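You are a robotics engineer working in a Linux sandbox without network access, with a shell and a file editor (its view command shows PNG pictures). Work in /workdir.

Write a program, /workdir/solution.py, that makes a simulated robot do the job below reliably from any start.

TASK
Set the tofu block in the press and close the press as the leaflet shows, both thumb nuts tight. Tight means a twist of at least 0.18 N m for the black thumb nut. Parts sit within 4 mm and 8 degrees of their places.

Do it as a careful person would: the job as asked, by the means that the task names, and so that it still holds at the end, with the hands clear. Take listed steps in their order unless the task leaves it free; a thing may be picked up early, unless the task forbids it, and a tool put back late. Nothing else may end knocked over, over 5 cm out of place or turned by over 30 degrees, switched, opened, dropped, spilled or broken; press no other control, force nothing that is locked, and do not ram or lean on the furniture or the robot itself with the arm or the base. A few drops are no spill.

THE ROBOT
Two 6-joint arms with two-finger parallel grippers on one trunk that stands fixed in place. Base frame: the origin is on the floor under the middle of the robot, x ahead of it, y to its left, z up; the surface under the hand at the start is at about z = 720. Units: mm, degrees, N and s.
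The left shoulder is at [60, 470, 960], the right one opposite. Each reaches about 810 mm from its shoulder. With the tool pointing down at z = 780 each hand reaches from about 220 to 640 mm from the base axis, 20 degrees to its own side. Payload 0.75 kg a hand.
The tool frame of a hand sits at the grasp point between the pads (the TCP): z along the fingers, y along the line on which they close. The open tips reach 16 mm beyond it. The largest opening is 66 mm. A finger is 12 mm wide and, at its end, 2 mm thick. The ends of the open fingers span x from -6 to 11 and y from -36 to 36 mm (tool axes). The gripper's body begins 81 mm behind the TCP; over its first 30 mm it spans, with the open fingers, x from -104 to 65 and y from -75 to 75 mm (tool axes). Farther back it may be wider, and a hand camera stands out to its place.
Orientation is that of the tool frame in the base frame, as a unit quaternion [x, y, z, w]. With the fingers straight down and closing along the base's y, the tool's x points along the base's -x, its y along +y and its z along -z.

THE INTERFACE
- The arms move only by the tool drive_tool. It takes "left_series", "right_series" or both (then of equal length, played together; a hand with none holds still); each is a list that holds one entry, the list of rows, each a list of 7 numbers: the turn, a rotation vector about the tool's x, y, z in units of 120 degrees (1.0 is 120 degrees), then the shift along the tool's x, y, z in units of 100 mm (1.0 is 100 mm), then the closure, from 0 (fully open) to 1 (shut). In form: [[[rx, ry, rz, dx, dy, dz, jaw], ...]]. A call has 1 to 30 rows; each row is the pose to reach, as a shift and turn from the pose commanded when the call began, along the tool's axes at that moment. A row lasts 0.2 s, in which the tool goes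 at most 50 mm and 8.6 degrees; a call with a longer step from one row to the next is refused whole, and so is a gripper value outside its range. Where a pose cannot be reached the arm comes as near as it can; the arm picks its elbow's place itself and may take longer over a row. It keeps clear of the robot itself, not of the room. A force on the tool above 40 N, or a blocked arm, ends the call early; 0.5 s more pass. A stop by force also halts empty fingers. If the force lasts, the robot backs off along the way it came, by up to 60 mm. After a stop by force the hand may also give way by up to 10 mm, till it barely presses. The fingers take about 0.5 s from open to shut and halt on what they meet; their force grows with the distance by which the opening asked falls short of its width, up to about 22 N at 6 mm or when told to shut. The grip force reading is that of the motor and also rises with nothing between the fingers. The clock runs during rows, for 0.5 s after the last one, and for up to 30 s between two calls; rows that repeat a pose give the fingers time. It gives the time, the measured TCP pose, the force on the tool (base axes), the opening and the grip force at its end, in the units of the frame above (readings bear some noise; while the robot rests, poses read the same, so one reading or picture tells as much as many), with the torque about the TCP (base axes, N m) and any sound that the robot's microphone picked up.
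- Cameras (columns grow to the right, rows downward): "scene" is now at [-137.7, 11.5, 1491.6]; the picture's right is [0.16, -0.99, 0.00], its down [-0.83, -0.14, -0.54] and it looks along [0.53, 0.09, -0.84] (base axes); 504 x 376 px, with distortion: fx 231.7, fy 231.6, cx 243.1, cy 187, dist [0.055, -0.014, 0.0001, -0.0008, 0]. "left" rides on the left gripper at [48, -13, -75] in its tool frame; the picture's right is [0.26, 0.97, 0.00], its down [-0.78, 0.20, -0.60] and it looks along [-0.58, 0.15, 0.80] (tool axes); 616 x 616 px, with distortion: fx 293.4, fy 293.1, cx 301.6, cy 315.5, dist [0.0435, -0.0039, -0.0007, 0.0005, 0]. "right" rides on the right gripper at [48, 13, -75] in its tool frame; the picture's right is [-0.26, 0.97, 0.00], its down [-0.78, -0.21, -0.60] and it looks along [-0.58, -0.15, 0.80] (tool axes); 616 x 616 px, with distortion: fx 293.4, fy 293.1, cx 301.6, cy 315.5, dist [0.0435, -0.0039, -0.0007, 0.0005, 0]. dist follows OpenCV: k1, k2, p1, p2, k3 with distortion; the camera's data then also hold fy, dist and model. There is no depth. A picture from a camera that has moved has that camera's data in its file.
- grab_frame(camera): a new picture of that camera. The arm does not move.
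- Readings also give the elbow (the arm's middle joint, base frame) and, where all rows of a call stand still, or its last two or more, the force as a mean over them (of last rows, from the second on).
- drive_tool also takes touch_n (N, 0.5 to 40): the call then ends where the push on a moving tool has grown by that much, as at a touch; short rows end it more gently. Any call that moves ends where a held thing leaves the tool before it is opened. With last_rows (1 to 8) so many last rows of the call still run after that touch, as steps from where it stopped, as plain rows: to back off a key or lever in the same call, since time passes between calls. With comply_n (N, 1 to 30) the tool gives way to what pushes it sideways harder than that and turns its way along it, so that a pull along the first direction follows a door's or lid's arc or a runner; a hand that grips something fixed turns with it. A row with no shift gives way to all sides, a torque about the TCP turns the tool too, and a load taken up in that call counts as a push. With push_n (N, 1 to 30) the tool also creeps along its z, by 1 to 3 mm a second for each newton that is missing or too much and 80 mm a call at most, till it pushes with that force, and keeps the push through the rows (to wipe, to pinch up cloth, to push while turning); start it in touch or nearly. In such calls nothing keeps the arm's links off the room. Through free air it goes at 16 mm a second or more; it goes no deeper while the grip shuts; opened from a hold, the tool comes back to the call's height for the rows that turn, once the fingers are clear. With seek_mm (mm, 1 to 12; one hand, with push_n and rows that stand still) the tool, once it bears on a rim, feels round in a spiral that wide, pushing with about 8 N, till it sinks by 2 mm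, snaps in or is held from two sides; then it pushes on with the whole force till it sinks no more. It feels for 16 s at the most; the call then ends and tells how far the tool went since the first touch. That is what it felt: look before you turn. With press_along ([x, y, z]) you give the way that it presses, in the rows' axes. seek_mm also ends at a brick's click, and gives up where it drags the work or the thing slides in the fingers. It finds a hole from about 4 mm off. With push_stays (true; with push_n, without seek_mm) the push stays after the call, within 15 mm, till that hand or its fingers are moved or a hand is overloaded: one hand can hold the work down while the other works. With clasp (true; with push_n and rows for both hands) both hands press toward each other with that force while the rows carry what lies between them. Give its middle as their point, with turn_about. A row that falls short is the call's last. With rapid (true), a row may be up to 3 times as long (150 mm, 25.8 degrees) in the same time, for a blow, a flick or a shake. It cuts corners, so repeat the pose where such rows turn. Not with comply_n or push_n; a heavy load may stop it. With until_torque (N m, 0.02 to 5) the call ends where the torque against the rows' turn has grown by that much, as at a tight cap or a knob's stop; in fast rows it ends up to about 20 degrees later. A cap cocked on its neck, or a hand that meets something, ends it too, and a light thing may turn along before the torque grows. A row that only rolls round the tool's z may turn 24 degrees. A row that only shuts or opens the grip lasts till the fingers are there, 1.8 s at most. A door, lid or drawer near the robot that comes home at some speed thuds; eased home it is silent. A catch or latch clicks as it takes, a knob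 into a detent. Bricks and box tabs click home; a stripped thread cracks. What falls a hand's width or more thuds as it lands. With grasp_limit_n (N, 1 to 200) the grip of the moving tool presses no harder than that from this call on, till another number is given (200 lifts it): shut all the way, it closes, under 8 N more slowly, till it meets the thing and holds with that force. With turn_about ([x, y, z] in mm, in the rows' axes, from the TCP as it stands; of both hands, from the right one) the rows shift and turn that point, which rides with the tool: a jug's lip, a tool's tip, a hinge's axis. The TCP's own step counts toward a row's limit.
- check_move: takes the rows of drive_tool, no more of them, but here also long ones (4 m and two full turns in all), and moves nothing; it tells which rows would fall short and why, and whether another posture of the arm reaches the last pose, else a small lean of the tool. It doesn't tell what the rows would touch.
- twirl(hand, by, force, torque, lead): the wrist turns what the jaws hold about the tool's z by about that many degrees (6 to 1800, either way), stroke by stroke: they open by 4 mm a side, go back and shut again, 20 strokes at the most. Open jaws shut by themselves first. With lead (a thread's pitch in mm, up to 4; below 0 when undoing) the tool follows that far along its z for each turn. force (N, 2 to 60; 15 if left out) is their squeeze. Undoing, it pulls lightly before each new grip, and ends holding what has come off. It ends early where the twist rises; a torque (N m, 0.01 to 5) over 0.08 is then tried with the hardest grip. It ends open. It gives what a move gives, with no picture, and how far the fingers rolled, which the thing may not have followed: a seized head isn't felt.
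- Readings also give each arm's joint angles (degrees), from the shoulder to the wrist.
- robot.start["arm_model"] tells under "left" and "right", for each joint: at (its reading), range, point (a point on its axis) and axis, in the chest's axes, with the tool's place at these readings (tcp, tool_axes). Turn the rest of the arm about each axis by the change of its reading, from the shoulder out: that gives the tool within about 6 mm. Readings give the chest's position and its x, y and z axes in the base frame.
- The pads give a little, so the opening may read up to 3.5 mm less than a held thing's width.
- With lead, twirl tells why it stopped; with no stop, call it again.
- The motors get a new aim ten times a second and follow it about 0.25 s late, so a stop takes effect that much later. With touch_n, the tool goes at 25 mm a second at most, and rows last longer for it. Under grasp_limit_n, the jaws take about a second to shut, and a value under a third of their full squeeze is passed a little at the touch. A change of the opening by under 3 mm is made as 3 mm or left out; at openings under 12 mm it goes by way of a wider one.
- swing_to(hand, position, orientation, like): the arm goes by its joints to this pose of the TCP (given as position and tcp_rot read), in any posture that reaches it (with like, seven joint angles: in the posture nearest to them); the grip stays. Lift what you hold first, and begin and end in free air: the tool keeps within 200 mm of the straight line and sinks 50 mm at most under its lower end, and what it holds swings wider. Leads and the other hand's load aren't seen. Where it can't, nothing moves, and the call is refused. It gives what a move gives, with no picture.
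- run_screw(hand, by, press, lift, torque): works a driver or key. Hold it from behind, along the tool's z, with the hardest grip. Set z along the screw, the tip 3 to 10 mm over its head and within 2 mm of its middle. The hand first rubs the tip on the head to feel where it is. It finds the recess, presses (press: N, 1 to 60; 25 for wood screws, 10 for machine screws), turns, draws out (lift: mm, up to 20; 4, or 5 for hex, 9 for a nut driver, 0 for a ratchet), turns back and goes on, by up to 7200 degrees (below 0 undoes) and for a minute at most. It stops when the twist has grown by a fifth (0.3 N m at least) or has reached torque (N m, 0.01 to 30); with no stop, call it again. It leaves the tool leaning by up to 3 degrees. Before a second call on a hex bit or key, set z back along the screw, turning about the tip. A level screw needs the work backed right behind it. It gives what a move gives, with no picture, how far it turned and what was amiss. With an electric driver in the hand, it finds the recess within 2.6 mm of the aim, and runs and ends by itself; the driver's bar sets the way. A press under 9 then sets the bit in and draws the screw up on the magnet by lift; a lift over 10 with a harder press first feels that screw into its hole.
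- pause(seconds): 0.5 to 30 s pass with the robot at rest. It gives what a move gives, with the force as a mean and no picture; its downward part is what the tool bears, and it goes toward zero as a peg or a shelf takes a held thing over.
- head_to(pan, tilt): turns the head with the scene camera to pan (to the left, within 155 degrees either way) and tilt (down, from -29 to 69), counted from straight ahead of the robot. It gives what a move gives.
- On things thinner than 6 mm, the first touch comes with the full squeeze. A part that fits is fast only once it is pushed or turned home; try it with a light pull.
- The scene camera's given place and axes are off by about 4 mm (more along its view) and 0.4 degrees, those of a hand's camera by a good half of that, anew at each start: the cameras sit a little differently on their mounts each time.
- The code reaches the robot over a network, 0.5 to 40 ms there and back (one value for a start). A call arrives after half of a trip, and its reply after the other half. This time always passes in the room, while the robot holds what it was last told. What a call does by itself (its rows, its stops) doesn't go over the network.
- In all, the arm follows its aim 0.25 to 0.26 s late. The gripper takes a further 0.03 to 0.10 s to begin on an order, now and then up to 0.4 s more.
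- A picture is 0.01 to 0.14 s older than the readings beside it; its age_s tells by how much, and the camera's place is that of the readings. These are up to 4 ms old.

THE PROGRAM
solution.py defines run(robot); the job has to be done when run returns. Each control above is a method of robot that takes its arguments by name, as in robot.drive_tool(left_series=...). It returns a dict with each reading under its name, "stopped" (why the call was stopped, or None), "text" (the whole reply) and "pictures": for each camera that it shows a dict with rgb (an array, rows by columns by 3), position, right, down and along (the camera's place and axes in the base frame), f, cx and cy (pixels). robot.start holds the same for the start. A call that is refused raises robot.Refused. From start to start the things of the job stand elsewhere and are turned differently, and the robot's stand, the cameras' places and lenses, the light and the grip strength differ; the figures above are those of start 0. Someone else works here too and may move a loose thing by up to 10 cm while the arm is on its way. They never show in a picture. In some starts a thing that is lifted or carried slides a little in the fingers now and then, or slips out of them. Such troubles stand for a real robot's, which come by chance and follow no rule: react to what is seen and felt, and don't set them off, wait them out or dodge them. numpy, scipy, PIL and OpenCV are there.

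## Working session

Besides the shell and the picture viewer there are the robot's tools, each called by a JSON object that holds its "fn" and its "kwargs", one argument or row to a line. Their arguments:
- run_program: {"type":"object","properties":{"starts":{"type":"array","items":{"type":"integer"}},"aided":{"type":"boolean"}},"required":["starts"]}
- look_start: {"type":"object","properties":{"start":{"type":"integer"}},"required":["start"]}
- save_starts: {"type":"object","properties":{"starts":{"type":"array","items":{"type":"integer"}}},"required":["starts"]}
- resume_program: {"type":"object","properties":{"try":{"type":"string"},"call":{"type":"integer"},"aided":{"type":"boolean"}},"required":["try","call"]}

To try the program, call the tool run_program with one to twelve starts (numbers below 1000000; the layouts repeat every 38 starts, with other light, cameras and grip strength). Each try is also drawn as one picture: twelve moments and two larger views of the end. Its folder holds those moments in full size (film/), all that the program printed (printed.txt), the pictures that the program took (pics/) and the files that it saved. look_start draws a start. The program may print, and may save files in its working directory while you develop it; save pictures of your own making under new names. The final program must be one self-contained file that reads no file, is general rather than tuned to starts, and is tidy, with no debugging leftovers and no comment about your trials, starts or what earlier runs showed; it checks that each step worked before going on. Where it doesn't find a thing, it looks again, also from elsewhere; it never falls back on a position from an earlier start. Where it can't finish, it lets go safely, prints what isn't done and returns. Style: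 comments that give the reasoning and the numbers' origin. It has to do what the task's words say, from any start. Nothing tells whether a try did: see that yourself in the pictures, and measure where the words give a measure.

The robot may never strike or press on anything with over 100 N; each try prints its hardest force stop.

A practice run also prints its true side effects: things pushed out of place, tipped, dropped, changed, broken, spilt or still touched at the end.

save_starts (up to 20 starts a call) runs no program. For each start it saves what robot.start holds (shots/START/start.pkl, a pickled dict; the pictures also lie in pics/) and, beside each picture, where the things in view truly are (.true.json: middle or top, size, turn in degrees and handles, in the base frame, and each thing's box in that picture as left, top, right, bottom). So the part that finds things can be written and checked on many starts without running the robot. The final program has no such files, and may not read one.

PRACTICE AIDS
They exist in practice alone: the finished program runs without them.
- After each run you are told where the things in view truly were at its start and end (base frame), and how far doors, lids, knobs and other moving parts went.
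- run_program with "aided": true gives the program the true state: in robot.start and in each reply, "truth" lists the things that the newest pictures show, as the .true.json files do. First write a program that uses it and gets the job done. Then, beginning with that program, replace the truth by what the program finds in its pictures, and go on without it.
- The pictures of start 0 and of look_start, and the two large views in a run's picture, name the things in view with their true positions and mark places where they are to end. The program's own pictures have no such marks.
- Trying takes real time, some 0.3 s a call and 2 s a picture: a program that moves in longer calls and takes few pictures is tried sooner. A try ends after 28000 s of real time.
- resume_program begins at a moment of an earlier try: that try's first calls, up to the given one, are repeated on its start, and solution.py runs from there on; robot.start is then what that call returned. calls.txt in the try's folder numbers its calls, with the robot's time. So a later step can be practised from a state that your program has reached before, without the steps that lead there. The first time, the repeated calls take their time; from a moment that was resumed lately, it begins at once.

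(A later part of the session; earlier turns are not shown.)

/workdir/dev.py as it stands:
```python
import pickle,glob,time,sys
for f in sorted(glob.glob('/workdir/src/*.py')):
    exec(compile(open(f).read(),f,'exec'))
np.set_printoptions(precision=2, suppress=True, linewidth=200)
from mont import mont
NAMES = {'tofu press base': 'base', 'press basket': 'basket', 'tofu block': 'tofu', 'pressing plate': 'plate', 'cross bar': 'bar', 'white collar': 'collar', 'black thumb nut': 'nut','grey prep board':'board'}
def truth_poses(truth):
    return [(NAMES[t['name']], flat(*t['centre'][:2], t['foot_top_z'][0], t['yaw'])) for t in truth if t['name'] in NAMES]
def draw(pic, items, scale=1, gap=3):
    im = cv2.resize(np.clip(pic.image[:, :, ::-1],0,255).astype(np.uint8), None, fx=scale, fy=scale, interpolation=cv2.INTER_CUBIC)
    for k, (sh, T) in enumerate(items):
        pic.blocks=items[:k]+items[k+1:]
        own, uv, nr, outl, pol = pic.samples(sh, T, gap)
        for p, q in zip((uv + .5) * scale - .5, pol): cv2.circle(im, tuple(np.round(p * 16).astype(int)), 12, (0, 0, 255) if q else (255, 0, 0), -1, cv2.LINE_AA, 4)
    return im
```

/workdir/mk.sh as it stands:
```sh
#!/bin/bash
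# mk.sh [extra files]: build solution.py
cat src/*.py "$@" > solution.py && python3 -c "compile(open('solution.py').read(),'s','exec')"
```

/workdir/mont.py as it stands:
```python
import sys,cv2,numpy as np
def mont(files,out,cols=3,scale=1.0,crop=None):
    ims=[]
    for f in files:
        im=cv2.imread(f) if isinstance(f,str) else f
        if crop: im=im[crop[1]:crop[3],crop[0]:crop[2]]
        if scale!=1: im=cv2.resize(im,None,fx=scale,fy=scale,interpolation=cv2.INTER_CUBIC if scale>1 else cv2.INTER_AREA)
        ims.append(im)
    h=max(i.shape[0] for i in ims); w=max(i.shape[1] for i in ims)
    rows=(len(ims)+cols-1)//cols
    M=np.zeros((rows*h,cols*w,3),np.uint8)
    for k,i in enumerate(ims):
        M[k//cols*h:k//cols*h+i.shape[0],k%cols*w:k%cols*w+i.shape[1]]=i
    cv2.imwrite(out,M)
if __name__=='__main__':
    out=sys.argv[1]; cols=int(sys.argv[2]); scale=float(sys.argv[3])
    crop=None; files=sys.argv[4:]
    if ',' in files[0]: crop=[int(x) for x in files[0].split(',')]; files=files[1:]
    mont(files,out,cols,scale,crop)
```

```bash
cd /workdir; ./mk.sh devlog.py; ls runs/040_start104/pics | wc -l; ls runs/040_start104/pics | tail -40 | tr '\n' ' '; cat show.py; cat t54.py
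```

```text
274
350_right.json 350_right.png 353_right.json 353_right.png 357_right.json 357_right.png 359_right.json 359_right.png 361_right.json 361_right.png 363_right.json 363_right.png 366_right.json 366_right.png 368_right.json 368_right.png 374_right.json 374_right.png 378_right.json 378_right.png 389_right.json 389_right.png 399_right.json 399_right.png 408_left.json 408_left.png 417_right.json 417_right.png 428_scene.json 428_scene.png 431_right.json 431_right.png 444_right.json 444_right.png 445_right.json 445_right.png 450_right.json 450_right.png 451_right.json 451_right.png """show.py RUN cols scale idx [overlay=1] [crop]"""
from dev import *
log=pickle.load(open(sorted(glob.glob('runs/'+sys.argv[1]+'*/log.pkl'))[0],'rb'))
shapes={k:v[0]() for k,v in KINDS.items()}
ims=[]; sc=float(sys.argv[3]); ov=int(sys.argv[5]) if len(sys.argv)>5 else 1
for i in eval(sys.argv[4]):
    l=log[i]; d=dict(l['pic'],rgb=cv2.imdecode(l['pic']['rgb'],1)); pic=Picture(d)
    im=cv2.resize(np.clip(pic.image[:, :, ::-1],0,255).astype(np.uint8), None, fx=sc, fy=sc, interpolation=cv2.INTER_CUBIC if sc>1 else cv2.INTER_AREA)
    items=[(shapes[k],T) for k,T in l['poses'] if k!='board']+[(fingers_shape(l['opening']),l['tool'])]
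    for k,(sh,T) in enumerate((items+[(shapes[k],T) for k,T in l['poses'] if k=='board'])*ov):
        pic.blocks=items[:k]+items[k+1:]
        own,uv,nr,outl,pol=pic.samples(sh,T,5/sc**.5)
        for p,q in zip((uv+.5)*sc-.5,pol): cv2.circle(im,tuple(np.round(p*16).astype(int)),10,(0,0,255) if q else (255,0,0),-1,cv2.LINE_AA,4)
    im=cv2.rotate(im,cv2.ROTATE_180)
    if len(sys.argv)>6: x0,y0,x1,y1=[int(sc*int(a)) for a in sys.argv[6].split(',')]; im=im[y0:y1,x0:x1].copy()
    cv2.putText(im,str(i),(5,25),0,0.9,(0,255,255),2); ims.append(im)
mont(ims,'v/a.png',int(sys.argv[2]),1)
from ck import *
run,i=sys.argv[1],int(sys.argv[2])
w,arm,data,l=at_pic(run,i)
for t,tu in zip(w.things,l['state']['tumbled']): t.tumbled=tu
print([(u['name'],u['centre'],u['yaw'],u.get('tilt')) for u in l['truth'] or [] if u['name'] in NAMES])
_m=World.measure
def measure(self,picture,arm,body,shape,start=None,least=0.62):
    b=to_six(self.where(body)); e=self.joint_error(arm,arm.q); C=self.camera(arm)
    ex,rate,spread=self.linear(arm,body)
    r=_m(self,picture,arm,body,shape,start,least)
    ch=to_six(inv(ex)@inv(self.camera(arm))@self.where(body))
    print(body.kind,r,'least %.2f matched %.2f'%(least,body.matched),'chi %.1f'%(ch@np.linalg.solve(spread,ch)),'change',ch,'sd',np.sqrt(np.diag(spread)),'\n     joints',self.joint_error(arm,arm.q)-e,'cam',to_six(inv(C)@self.camera(arm)),'base',to_six(self.where(self.base)))
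    return r
World.measure=measure
print(to_six(w.where(w.base)))
pic=w.observe(arm,data)
for n in w.nuts: print(to_six(n.T))
```

{"fn": "run_program", "kwargs": {
  "starts": [104,101],
  "aided": true
}}

```text
start 104: the program ran to its end; ended at 1144 s after 627 calls; force stops 0; side effects: none; picture: runs/041_start104/film.png
truly, at the start (base frame, mm): press basket middle [537.0, 293.0, 752.0], turned -8.0 degrees; tofu block middle [360.0, 290.0, 747.0], turned -113.0 degrees; pressing plate middle [341.0, 91.0, 743.0], turned 50.0 degrees; cross bar middle [487.0, -205.0, 745.0], turned -90.0 degrees; white collar middle [421.0, -41.0, 734.0], turned 54.0 degrees; white collar middle [345.0, -186.0, 734.0], turned -39.0 degrees; black thumb nut middle [294.0, -168.0, 740.0], turned 78.0 degrees; black thumb nut middle [337.0, -250.0, 740.0], turned 9.0 degrees; grey prep board middle [457.0, 20.0, 729.0], turned -90.0 degrees; tofu press base middle [537.0, 20.0, 782.0], turned -90.0 degrees; red pusher middle [392.0, 590.0, 763.0], turned -90.0 degrees
truly, at the end (base frame, mm): press basket middle [449.0, 35.0, 760.0], turned 88.0 degrees; tofu block middle [450.0, 34.0, 759.0], turned 88.0 degrees; pressing plate middle [449.0, 36.0, 791.0], turned -92.0 degrees; cross bar middle [448.0, 36.0, 811.0], turned 88.0 degrees; white collar middle [451.0, 110.0, 822.0], turned 95.0 degrees; white collar middle [445.0, -41.0, 822.0], turned -105.0 degrees; black thumb nut middle [450.0, 110.0, 838.0], turned 73.0 degrees; black thumb nut middle [446.0, -41.0, 839.0], turned 166.0 degrees; black sign middle [318.0, -565.0, 762.0], turned -90.0 degrees; sign foot middle [317.0, -565.0, 731.0], turned -90.0 degrees; red pusher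 middle [392.0, 590.0, 763.0], turned -90.0 degrees; toothpick cup middle [317.0, -670.0, 755.0], turned 90.0 degrees; black wiper cage middle [412.0, 700.0, 750.0], turned -90.0 degrees; green napkin middle [521.0, -605.0, 738.0], its own corners [[593.0, -727.0, 721.0], [566.0, -637.0, 721.0], [460.0, -557.0, 722.0], [591.0, -621.0, 721.0]], 21% lying open; cone strainer middle [547.0, 690.0, 756.0], turned -90.0 degrees
calls 627 pics 161 sim 1144 real 2114 cpu 312 {'swing_to': 10, 'head_to': 1, 'grab_frame': 232, 'drive_tool': 1547}

start 101: the program ran to its end; ended at 1049 s after 558 calls; force stops 0; side effects: none; picture: runs/041_start101/film.png
truly, at the start (base frame, mm): press basket middle [479.0, 245.0, 752.0], turned 30.0 degrees; tofu block middle [282.0, 270.0, 747.0], turned 145.0 degrees; pressing plate middle [322.0, 139.0, 743.0], turned 170.0 degrees; cross bar middle [437.0, -205.0, 745.0], turned -90.0 degrees; white collar middle [407.0, 156.0, 734.0], turned -122.0 degrees; white collar middle [255.0, -186.0, 734.0], turned 22.0 degrees; black thumb nut middle [263.0, -83.0, 740.0], turned -20.0 degrees; black thumb nut middle [397.0, -40.0, 740.0], turned 90.0 degrees; grey prep board middle [407.0, 20.0, 729.0], turned -90.0 degrees; tofu press base middle [487.0, 20.0, 782.0], turned -90.0 degrees; red pusher middle [342.0, 590.0, 763.0], turned -90.0 degrees; tofu press leaflet middle [712.0, 104.0, 853.0], turned -84.0 degrees
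truly, at the end (base frame, mm): press basket middle [445.0, 27.0, 760.0], turned 89.0 degrees; tofu block middle [444.0, 27.0, 759.0], turned -91.0 degrees; pressing plate middle [445.0, 27.0, 791.0], turned 89.0 degrees; cross bar middle [445.0, 26.0, 811.0], turned 89.0 degrees; white collar middle [445.0, 102.0, 821.0], turned 51.0 degrees; white collar middle [443.0, -49.0, 822.0], turned -47.0 degrees; black thumb nut middle [445.0, 103.0, 838.0], turned -142.0 degrees; black thumb nut middle [444.0, -49.0, 839.0], turned 175.0 degrees; black sign middle [268.0, -565.0, 762.0], turned -90.0 degrees; red pusher middle [342.0, 590.0, 763.0], turned -90.0 degrees; sign foot middle [267.0, -565.0, 731.0], turned -90.0 degrees; toothpick cup middle [267.0, -670.0, 755.0], turned 90.0 degrees; green napkin middle [471.0, -605.0, 738.0], its own corners [[543.0, -727.0, 721.0], [516.0, -637.0, 721.0], [410.0, -557.0, 722.0], [541.0, -621.0, 721.0]], 21% lying open; black wiper cage middle [362.0, 700.0, 750.0], turned -90.0 degrees; cone strainer middle [497.0, 690.0, 756.0], turned -90.0 degrees
calls 558 pics 136 sim 1048 real 1862 cpu 296 {'swing_to': 10, 'head_to': 1, 'grab_frame': 194, 'drive_tool': 1347}
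```

```bash
cd /workdir; for r in 104 101; do echo "## $r"; grep -n "^==\|STOPPED\|sound\|Not done\|closed" runs/041_start$r/out.txt | cut -c1-170; done; grep -c "not as it was" runs/03[78]*/out.txt | tr '\n' ' '
```

```text
## 104
13:== place plate left 0 [432. 209. 729.] [ -2.   0.  26. 180.  -0.   0.]
28:== place collar right 0 [ 407. -138.  729.] [   1.    1.   19.   69. -166.   -0.]
40:== drag base left 36 [440.  35. 729.] [ -2.  61.  24. 162.  -0.  -0.]
47:== install basket left 6 [442.  35. 736.] [-34.  32.  43. 180.  -0.   0.]
62:== seated basket [ -0.8   0.4  -0.5  -0.3   0.1 179.7]
64:== install tofu left 26 [442.  35. 740.] [  2.   0.  31.   0. 180.   0.]
72:   [127] drive_tool STOPPED: stopped in row 1 (left hand): the held thing left the tool; the commanded pose is now the measured one
73:== SETBACK the left arm was stopped in row 1 (left hand): the held thing left the tool; the commanded pose is now the measured one.
76:== install tofu left 31 [442.  35. 740.] [ -2.   0.  31. 180.  -0.   0.]
94:== seated tofu [  -0.2   -0.7   -1.1   -1.5    0.2 -179.7]
96:== install plate left 9 [442.  36. 776.] [ -4.   0.  25. 180.  -0.   9.]
111:== seated plate [   0.9    0.2    0.1   -0.8    0.4 -179.9]
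113:== install bar right 18 [442.  35. 804.] [   7.    0.   12.   -0. -162.   -0.]
131:== seated bar [   0.9   -0.5    0.1    0.1   -0.3 -179.8]
133:== install collar right 22 [443. -40. 816.] [   5.   -3.   18.  -44. -163.   -5.]
149:== seated collar [   0.8    0.2    0.1   -0.1    0.2 -150. ]
151:== place collar right 17 [325. -29. 729.] [  2.  -1.  19.  47. 174.   0.]
164:== install collar left 17 [443. 112. 817.] [ -2.  -1.  19. 174.  47.   0.]
184:== seated collar [ -0.8  -0.1   0.   -0.   -0.1 -45.2]
186:== start_nut nut right 3 [444. -40. 827.] [  0.   0.  22.   0. 180.   0.]
201:== SETBACK the nut is not where it was.
203:== search base
206:== place nut right 0 [325. -29. 728.] [  0.   0.  22.   0. 180.   0.]
220:== start_nut nut left 0 [443. 112. 827.] [  0.   0.  22. 180.  -0.   0.]
236:== screw -1 97.7 False
257:== screw 1 98.6 True
336:== screw -1 inf True
368:The press is closed. The nuts were tightened to 0.34 and 0.40 N m.
## 101
13:== place plate left 0 [296. 163. 729.] [ -2.   0.  26. 180.  -0.   0.]
25:== place nut right 14 [ 343. -148.  729.] [ -2.   3.  21. 150. -87.  16.]
28:== SETBACK the nut is not as it was.
30:== search nut
33:== place nut right 16 [ 343. -148.  729.] [  0.   0.  22. 156. -90.   0.]
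47:== drag base left 36 [436.  28. 729.] [ -2.  61.  24. 162.  -0.  -0.]
54:== install basket left 6 [440.  29. 736.] [ 34.  32.  43.   0. 180.   0.]
70:== seated basket [-0.3  0.4 -0.4  0.1  0.1 -0.2]
72:== install tofu left 27 [439.  30. 740.] [ -2.   0.  31. 180.  -0.   0.]
90:== seated tofu [  0.7   0.6  -0.5  -0.3   0.2 180. ]
92:== install plate left 3 [440.  29. 776.] [ -2.   0.  26. 180.  -0.   0.]
108:== seated plate [0.8 0.1 1.5 0.5 0.6 0.1]
110:== install bar right 16 [440.  29. 804.] [   7.    0.   12.   -0. -162.   -0.]
126:== seated bar [ -0.2  -1.    0.1   0.    0.  179.9]
128:== install collar right 20 [441. -46. 816.] [   2.    1.   19.   47. -174.   -0.]
145:== seated collar [   1.    -0.     0.1   -0.1   -0.  -134.9]
147:== install collar left 32 [439. 106. 816.] [   0.    8.   17.  114. -114.   24.]
163:== seated collar [-0.6  0.3  0.2 -0.1 -0.  74.8]
165:== start_nut nut right 1 [441. -46. 827.] [   0.    0.   22.   90. -156.   -0.]
181:== start_nut nut left 4 [436. 105. 827.] [  0.   0.  22. 180.  -0.   0.]
187:   [304] drive_tool STOPPED: stopped in row 5 (left hand): the held thing left the tool; the commanded pose is now the measured one
188:== SETBACK the left arm was stopped in row 5 (left hand): the held thing left the tool; the commanded pose is now the measured one.
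191:== start_nut nut left 5 [436. 105. 827.] [  0.   0.  22.  90. 156.   0.]
208:== screw -1 97.7 False
230:== screw 1 98.4 True
296:== screw -1 inf True
325:The press is closed. The nuts were tightened to 0.38 and 0.39 N m.
runs/037_start40/out.txt:2 runs/037_start47/out.txt:0 runs/037_start50/out.txt:0 runs/037_start54/out.txt:1 runs/037_start56/out.txt:0 runs/037_start59/out.txt:0 runs/037_start61/out.txt:2 runs/037_start62/out.txt:0 runs/038_start63/out.txt:0 runs/038_start65/out.txt:0 runs/038_start66/out.txt:0 runs/038_start67/out.txt:1 runs/038_start68/out.txt:0 runs/038_start69/out.txt:0 runs/038_start70/out.txt:0 runs/038_start72/out.txt:0 runs/038_start73/out.txt:1 runs/038_start74/out.txt:0 runs/038_start75/out.txt:0 
```

```bash
cd /workdir; sed -n 20,36p runs/041_start101/out.txt | cut -c1-220; echo; sed -n 186,208p runs/041_start104/out.txt | cut -c1-260; ls runs/040_start104/pics/*.png | xargs -n1 basename | tr '\n' ' '; sed -n 290,401p runs/040_start104/calls.txt | tr '\n' ';' | sed 's/drive_tool/d/g; s/grab_frame/G/g'; ls runs/040_start104/pics/ | grep true | head -3
```

```text
  pic14 [41] l z765 base0.93 boar0.95 plat0.97 tofu1.00 bask0.64 coll0.83 | held [  -2.2    0.    25.8 -179.9    0.4    0.9] rel [143.8 190.3   9.7  80.1   0. ] true [143. 189.   9.  80.]
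   sink [2.5  2.58] 4.2
  pic15 [43] l z755 base0.93 boar0.91 plat0.96 tofu1.00 coll0.76 | held [  -2.2    0.1   25.9 -179.9    0.3    1.1] rel [142.5 189.    0.2  79.5   0. ] true [142. 187.   0.  79.]
  pic16 [47] l z817 base0.72 boar0.87 plat0.97 tofu0.96 bask0.89 coll0.86
-- call 47 t 87.8
== place nut right 14 [ 343. -148.  729.] [ -2.   3.  21. 150. -87.  16.]
  pic17 [51] r z839 base0.98 boar0.72 bar0.96 plat0.95 tofu0.78 nut0.78
  pic18 [54] r z780 base0.99 plat0.98 nut0.57!
== SETBACK the nut is not as it was.
-- call 60 t 122.0
== search nut
  pic19 [62] r z912 base0.86 boar0.99 bar0.96 plat1.00 bask0.78 nut0.89 || nut est [394. -40. 741.   0.] true [[263, -83, 740, 0], [397, -40, 740, 0]]
-- call 62 t 126.1
== place nut right 16 [ 343. -148.  729.] [  0.   0.  22. 156. -90.   0.]
  pic20 [64] r z836 base0.98 bar1.00 plat0.99 tofu0.73 nut0.82 || nut est [394. -40. 741.   0.] true [[263, -83, 740, 0], [397, -40, 740, 0]]
  pic21 [67] r z777 base0.98 plat0.97 tofu0.57! nut0.87 || nut est [394. -40. 741.   0.] true [[263, -83, 740, 0], [397, -40, 740, 0]]
   sink [2.52 1.5 ] 1.2

== start_nut nut right 3 [444. -40. 827.] [  0.   0.  22.   0. 180.   0.]
  pic110 [306] r z838 boar0.81 nut0.84 nut0.74
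  pic111 [309] r z778 boar0.89 nut0.86 nut0.76
   sink [0.98 0.38] 0.6
   gripped 30.4 30.0
  pic112 [313] r z781 boar0.90 nut0.90 nut0.76 | held [   0.5    0.4   21.3    1.  -179.7    2.6] rel [-284.5  107.8   29.7  -81.9    2. ] true [-286.  106.   30.  -81.]
  pic113 [315] r z778 boar0.64 nut0.88 nut0.41! | held [   0.5    0.4   21.2    0.9 -179.8    2.8] rel [-214.    75.5   27.6  -68.1    0.8] true [-214.   70.   30.  -68.]
  pic114 [317] r z780 base1.00 boar0.09! bar1.00 nut0.88 | held [  0.3   0.3  23.3  -0.8 177.5  -2.3] rel [-144.8   36.    27.2  -56.8    2.4] true [-145.   34.   26.  -56.]
  pic115 [319] r z890 base0.98 boar0.68 bask0.92 nut0.89 | held [  0.1   0.2  23.6  -0.5 176.9  -1.9] rel [-144.3   35.5  136.4  -56.7    2.6] true [-145.   34.  136.  -56.]
  pic116 [321] r z889 base0.85 boar0.75 bar0.97 plat0.86 bask0.90 nut0.80 coll0.98 | held [ -0.4   0.2  25.8  -0.5 173.2  -1.5] rel [-77.3   1.5 134.  -45.1   3.8] true [-77.   0. 132. -44.]
  pic117 [323] r z872 base0.92 boar0.57! bar0.92 plat0.56! bask0.93 nut0.84 coll0.96 | held [ -0.8   0.1  26.4  -0.3 172.4  -1.2] rel [-75.6   0.6 115.6 -45.    0.5] true [-76.   0. 116. -44.]
   sink [0.52 2.63] 12.9
  pic118 [325] r z861 base0.85 boar0.61! bar0.98 plat0.73 bask0.93 nut0.85 coll0.97 | held [ -0.8   0.1  26.5  -0.2 172.1  -1.1] rel [-75.8   0.2 104.7 -45.1   0. ] true [-76.    0.3 105.  -46. ]
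  pic119 [330] r z858 base0.59! boar0.68 bar0.96 plat0.48! bask0.90 nut0.88 coll0.99
  pic120 [331] r z858 base0.57! boar0.67 bar0.96 plat0.44! bask0.93 nut0.89 coll0.99
== SETBACK the nut is not where it was.
-- call 337 t 617.4
== search base
  pic121 [340] l z915 base0.99 boar0.79 bar0.90 plat0.70 bask0.99 nut0.91 coll0.96 coll0.97
-- call 340 t 623.8
== place nut right 0 [325. -29. 728.] [  0.   0.  22.   0. 180.   0.]
  pic122 [343] r z838 base0.83 boar0.75 bar1.00 nut0.86 nut0.77 coll0.64
  pic123 [346] r z778 base0.70 boar0.77 bar0.97 nut0.86
000_left.png 000_right.png 000_scene.png 004_scene.png 007_left.png 008_left.png 011_left.png 014_left.png 016_left.png 019_left.png 023_right.png 024_right.png 027_right.png 030_right.png 032_right.png 035_right.png 041_left.png 044_left.png 049_left.png 052_left.png 054_left.png 057_left.png 059_left.png 062_left.png 064_left.png 069_left.png 073_right.png 077_right.png 081_right.png 084_right.png 086_right.png 088_right.png 093_right.png 097_left.png 101_left.png 111_left.png 115_left.png 118_left.png 123_left.png 125_left.png 127_left.png 130_left.png 132_left.png 134_left.png 136_left.png 139_left.png 143_left.png 147_left.png 149_left.png 153_left.png 156_left.png 158_left.png 160_left.png 162_left.png 165_left.png 167_left.png 169_left.png 171_left.png 174_left.png 178_left.png 182_left.png 185_left.png 189_left.png 191_left.png 194_left.png 196_left.png 198_left.png 200_left.png 202_left.png 207_left.png 212_right.png 216_right.png 220_right.png 222_right.png 224_right.png 226_right.png 228_right.png 231_right.png 233_right.png 235_right.png 237_right.png 241_right.png 244_right.png 247_right.png 251_right.png 253_right.png 255_right.png 257_right.png 260_right.png 262_right.png 264_right.png 268_right.png 271_right.png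 274_right.png 278_right.png 280_right.png 282_right.png 284_right.png 286_right.png 291_right.png 295_left.png 298_left.png 302_left.png 304_left.png 307_left.png 309_left.png 311_left.png 313_left.png 315_left.png 317_left.png 321_left.png 326_right.png 329_right.png 333_right.png 335_right.png 337_right.png 346_right.png 350_right.png 353_right.png 357_right.png 359_right.png 361_right.png 363_right.png 366_right.png 368_right.png 374_right.png 378_right.png 389_right.png 399_right.png 408_left.png 417_right.png 428_scene.png 431_right.png 444_right.png 445_right.png 450_right.png 451_right.png 290 550.6 s d;291 552.1 s d;292 552.2 s G;293 554.9 s d;294 555.0 s G;295 557.6 s d;296 557.7 s G;297 561.0 s d;298 561.8 s swing_to;299 562.5 s swing_to;300 563.5 s d;301 564.8 s d;302 566.5 s d;303 567.7 s d;304 567.7 s G;305 569.8 s swing_to;306 570.7 s d;307 573.3 s d;308 573.4 s G;309 576.5 s d;310 578.3 s d;311 578.3 s G;312 582.1 s d;313 583.3 s d;314 584.8 s d;315 584.9 s G;316 588.7 s d;317 588.7 s G;318 590.9 s d;319 591.0 s G;320 594.1 s d;321 594.2 s G;322 614.2 s d;323 614.2 s G;324 634.3 s d;325 634.3 s G;326 655.6 s d;327 656.6 s d;328 657.5 s d;329 659.8 s d;330 659.8 s G;331 663.5 s d;332 669.4 s d;333 672.9 s d;334 672.9 s G;335 694.9 s swing_to;336 695.9 s d;337 697.0 s d;338 698.8 s d;339 699.5 s swing_to;340 700.5 s d;341 705.6 s d;342 710.2 s d;343 713.3 s d;344 713.4 s G;345 735.2 s swing_to;346 736.1 s d;347 737.9 s d;348 738.6 s swing_to;349 739.6 s d;350 745.4 s d;351 750.1 s d;352 753.4 s d;353 753.5 s G;354 773.2 s swing_to;355 774.2 s d;356 775.9 s d;357 776.7 s swing_to;358 777.6 s d;359 782.3 s d;360 786.7 s d;361 786.7 s G;362 808.6 s d;363 809.4 s swing_to;364 810.4 s d;365 811.1 s swing_to;366 812.1 s d;367 817.7 s d;368 821.8 s d;369 821.9 s G;370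 843.6 s swing_to;371 844.6 s d;372 846.3 s d;373 847.1 s swing_to;374 848.0 s d;375 849.2 s d;376 853.1 s d;377 883.7 s pause;378 914.2 s pause;379 914.3 s G;380 917.8 s d;381 919.0 s d;382 919.0 s G;383 943.2 s d;384 944.1 s d;385 946.6 s d;386 948.0 s d;387 949.3 s d;388 950.5 s d;389 951.6 s d;390 953.4 s d;391 955.1 s d;392 956.1 s d;393 957.2 s d;394 958.3 s d;395 958.3 s G;396 982.5 s G;397 1012.4 s d;398 1014.9 s d;399 1015.9 s d;400 1015.9 s G;401 1036.4 s G;
```

View /workdir/runs/040_start104/film.png

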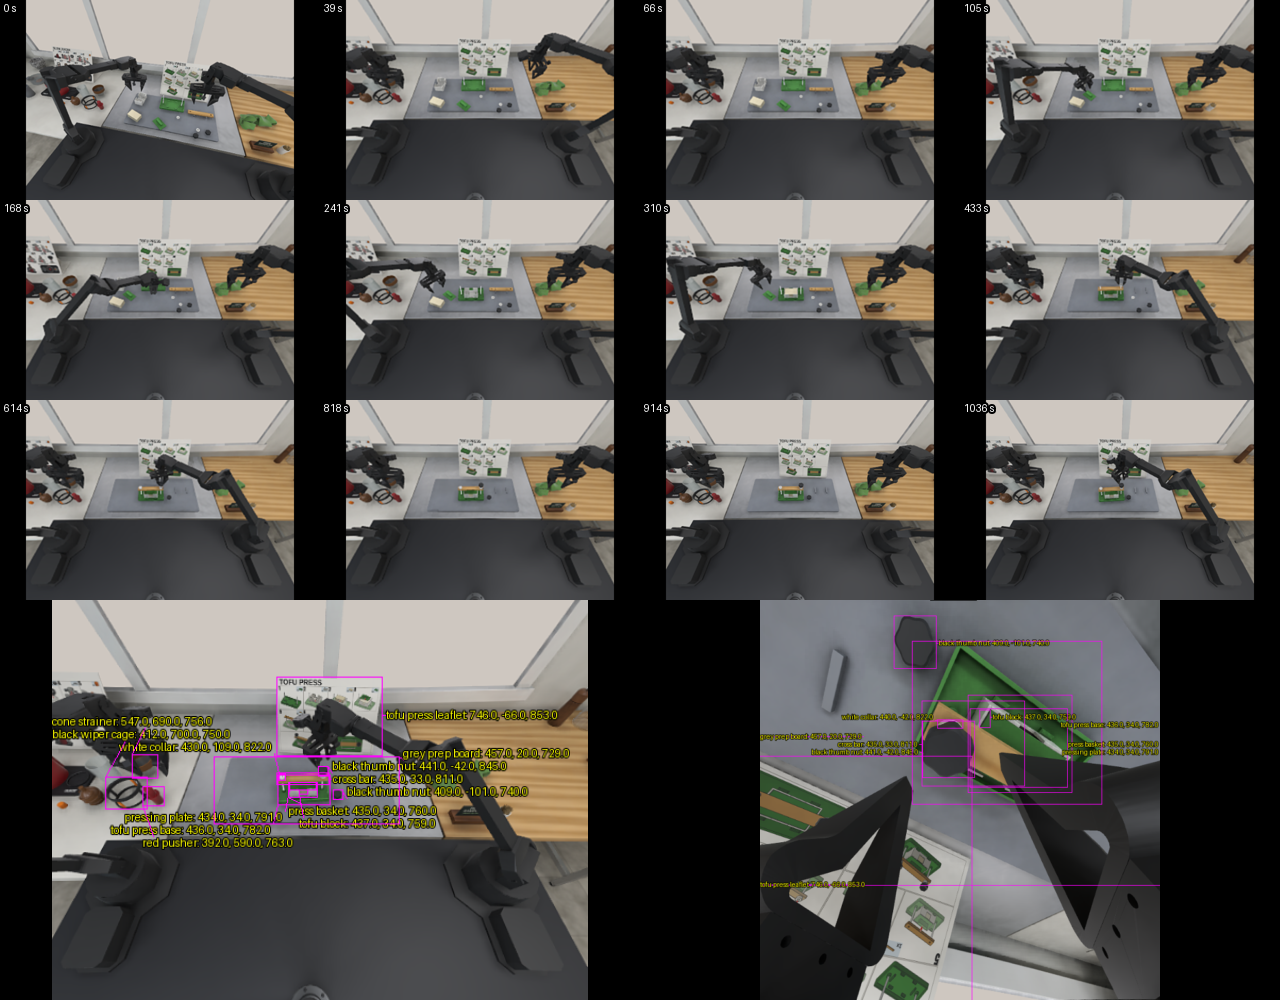

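```bash
cd /workdir; python3 - <<'EOF'
import cv2,numpy as np
names='326 329 333 335 337 346 350 353 357 359 361 363 366 368 374 378 389 399 417'.split()+['408']
ims=[]
for n in names:
    import glob
    f=glob.glob('runs/040_start104/pics/%s_*.png'%n)[0]
    im=cv2.resize(cv2.rotate(cv2.imread(f),cv2.ROTATE_180),(340,340),interpolation=cv2.INTER_AREA)
    cv2.putText(im,n,(5,25),0,0.8,(0,255,255),2); ims.append(im)
cv2.imwrite('v/a.png',np.vstack([np.hstack(ims[k:k+5]) for k in range(0,20,5)]))
EOF
cat runs/040_start104/pics/368_right.json
```

```text
{"position": [390.3, -40.0, 930.7], "right": [-0.0227, 0.9998, -0.0001], "down": [0.7974, 0.0181, 0.6032], "along": [0.603, 0.0137, -0.7977], "f": 293.4, "cx": 301.6, "cy": 315.5, "fy": 293.1, "dist": [0.0435, -0.0039, -0.0007, 0.0005, 0], "model": "radial", "age_s": 0.054}
```

View /workdir/v/a.png

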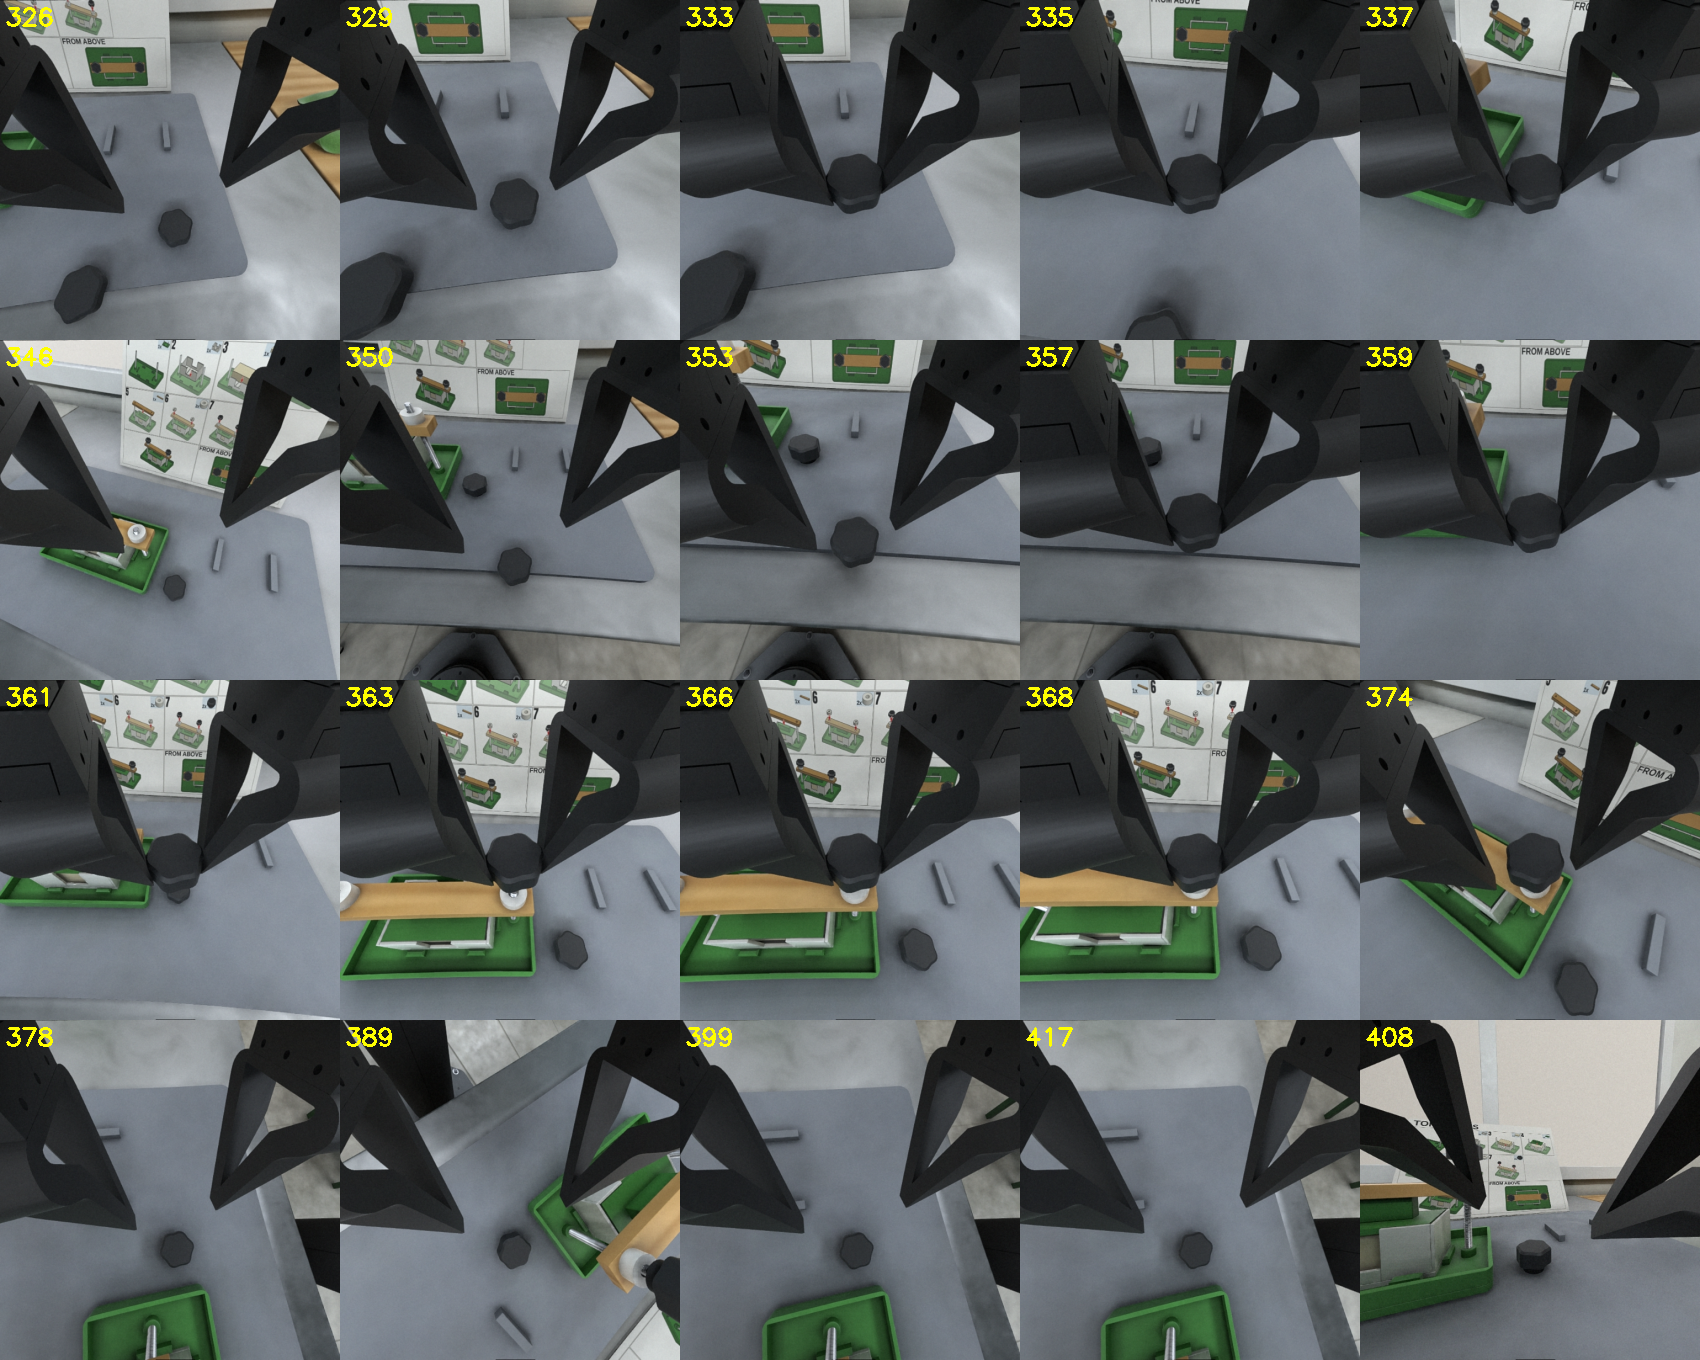

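{"fn": "save_starts", "kwargs": {
  "starts": [104]
}}

```text
shots/104: start.pkl, pics/000_scene.true.json, pics/000_right.true.json, pics/000_left.true.json
```

```bash
cd /workdir; cat dev.py ck.py; python3 show.py 041_start101 2 1.2 "[17,18]" 1
```

```text
import pickle,glob,time,sys
for f in sorted(glob.glob('/workdir/src/*.py')):
    exec(compile(open(f).read(),f,'exec'))
np.set_printoptions(precision=2, suppress=True, linewidth=200)
from mont import mont
NAMES = {'tofu press base': 'base', 'press basket': 'basket', 'tofu block': 'tofu', 'pressing plate': 'plate', 'cross bar': 'bar', 'white collar': 'collar', 'black thumb nut': 'nut','grey prep board':'board'}
def truth_poses(truth):
    return [(NAMES[t['name']], flat(*t['centre'][:2], t['foot_top_z'][0], t['yaw'])) for t in truth if t['name'] in NAMES]
def draw(pic, items, scale=1, gap=3):
    im = cv2.resize(np.clip(pic.image[:, :, ::-1],0,255).astype(np.uint8), None, fx=scale, fy=scale, interpolation=cv2.INTER_CUBIC)
    for k, (sh, T) in enumerate(items):
        pic.blocks=items[:k]+items[k+1:]
        own, uv, nr, outl, pol = pic.samples(sh, T, gap)
        for p, q in zip((uv + .5) * scale - .5, pol): cv2.circle(im, tuple(np.round(p * 16).astype(int)), 12, (0, 0, 255) if q else (255, 0, 0), -1, cv2.LINE_AA, 4)
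    return im
from dev import *
def load(run,n):
    class F: start=pickle.load(open('/workdir/shots/0/start.pkl','rb'))
    CK=pickle.load(open(sorted(glob.glob(f'runs/{run}*/ck.pkl'))[0],'rb')); n=max(k for k in CK if k<=n); st=pickle.loads(CK[n]); w=Job(F)
    w.x,w.P=st['x'],st['P']; w.__dict__.update(st['extra'])
    for a,d in zip(w.arms,st['arms']): a.__dict__.update(d)
    for t,(d,p) in zip(w.things,st['things']): t.__dict__.update(d); t.parent=None if p is None else (w.arms+w.things)[p]
    return w
def state(w):
    for t in w.things: print(t.kind,None if t.T is None else to_six(w.where(t)).round(1),'board',None if t.T is None else apply(inv(w.where(w.board)),w.where(t)[:3,3]).round(),t.sure,t.post)
def at_pic(run,i,log=None):
    log=log or pickle.load(open(sorted(glob.glob(f'runs/{run}*/log.pkl'))[0],'rb')); l=log[i]; w=load(run,l['call']); s=l['state']
    w.x,w.P=s['x'].copy(),s['P'].copy()
    for a,q,lf in zip(w.arms,s['q'],s['looked']): a.q,a.looked_from=q,lf
    for t,(T,p,sure) in zip(w.things,s['things']): t.T,t.sure,t.parent=T,sure,None if p is None else getattr(w,p) if isinstance(p,str) else w.things[p]
    arm=getattr(w,l['side']); arm.opening=l['opening']
    return w,arm,dict(l['pic'],rgb=cv2.imdecode(l['pic']['rgb'],1)),l
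```

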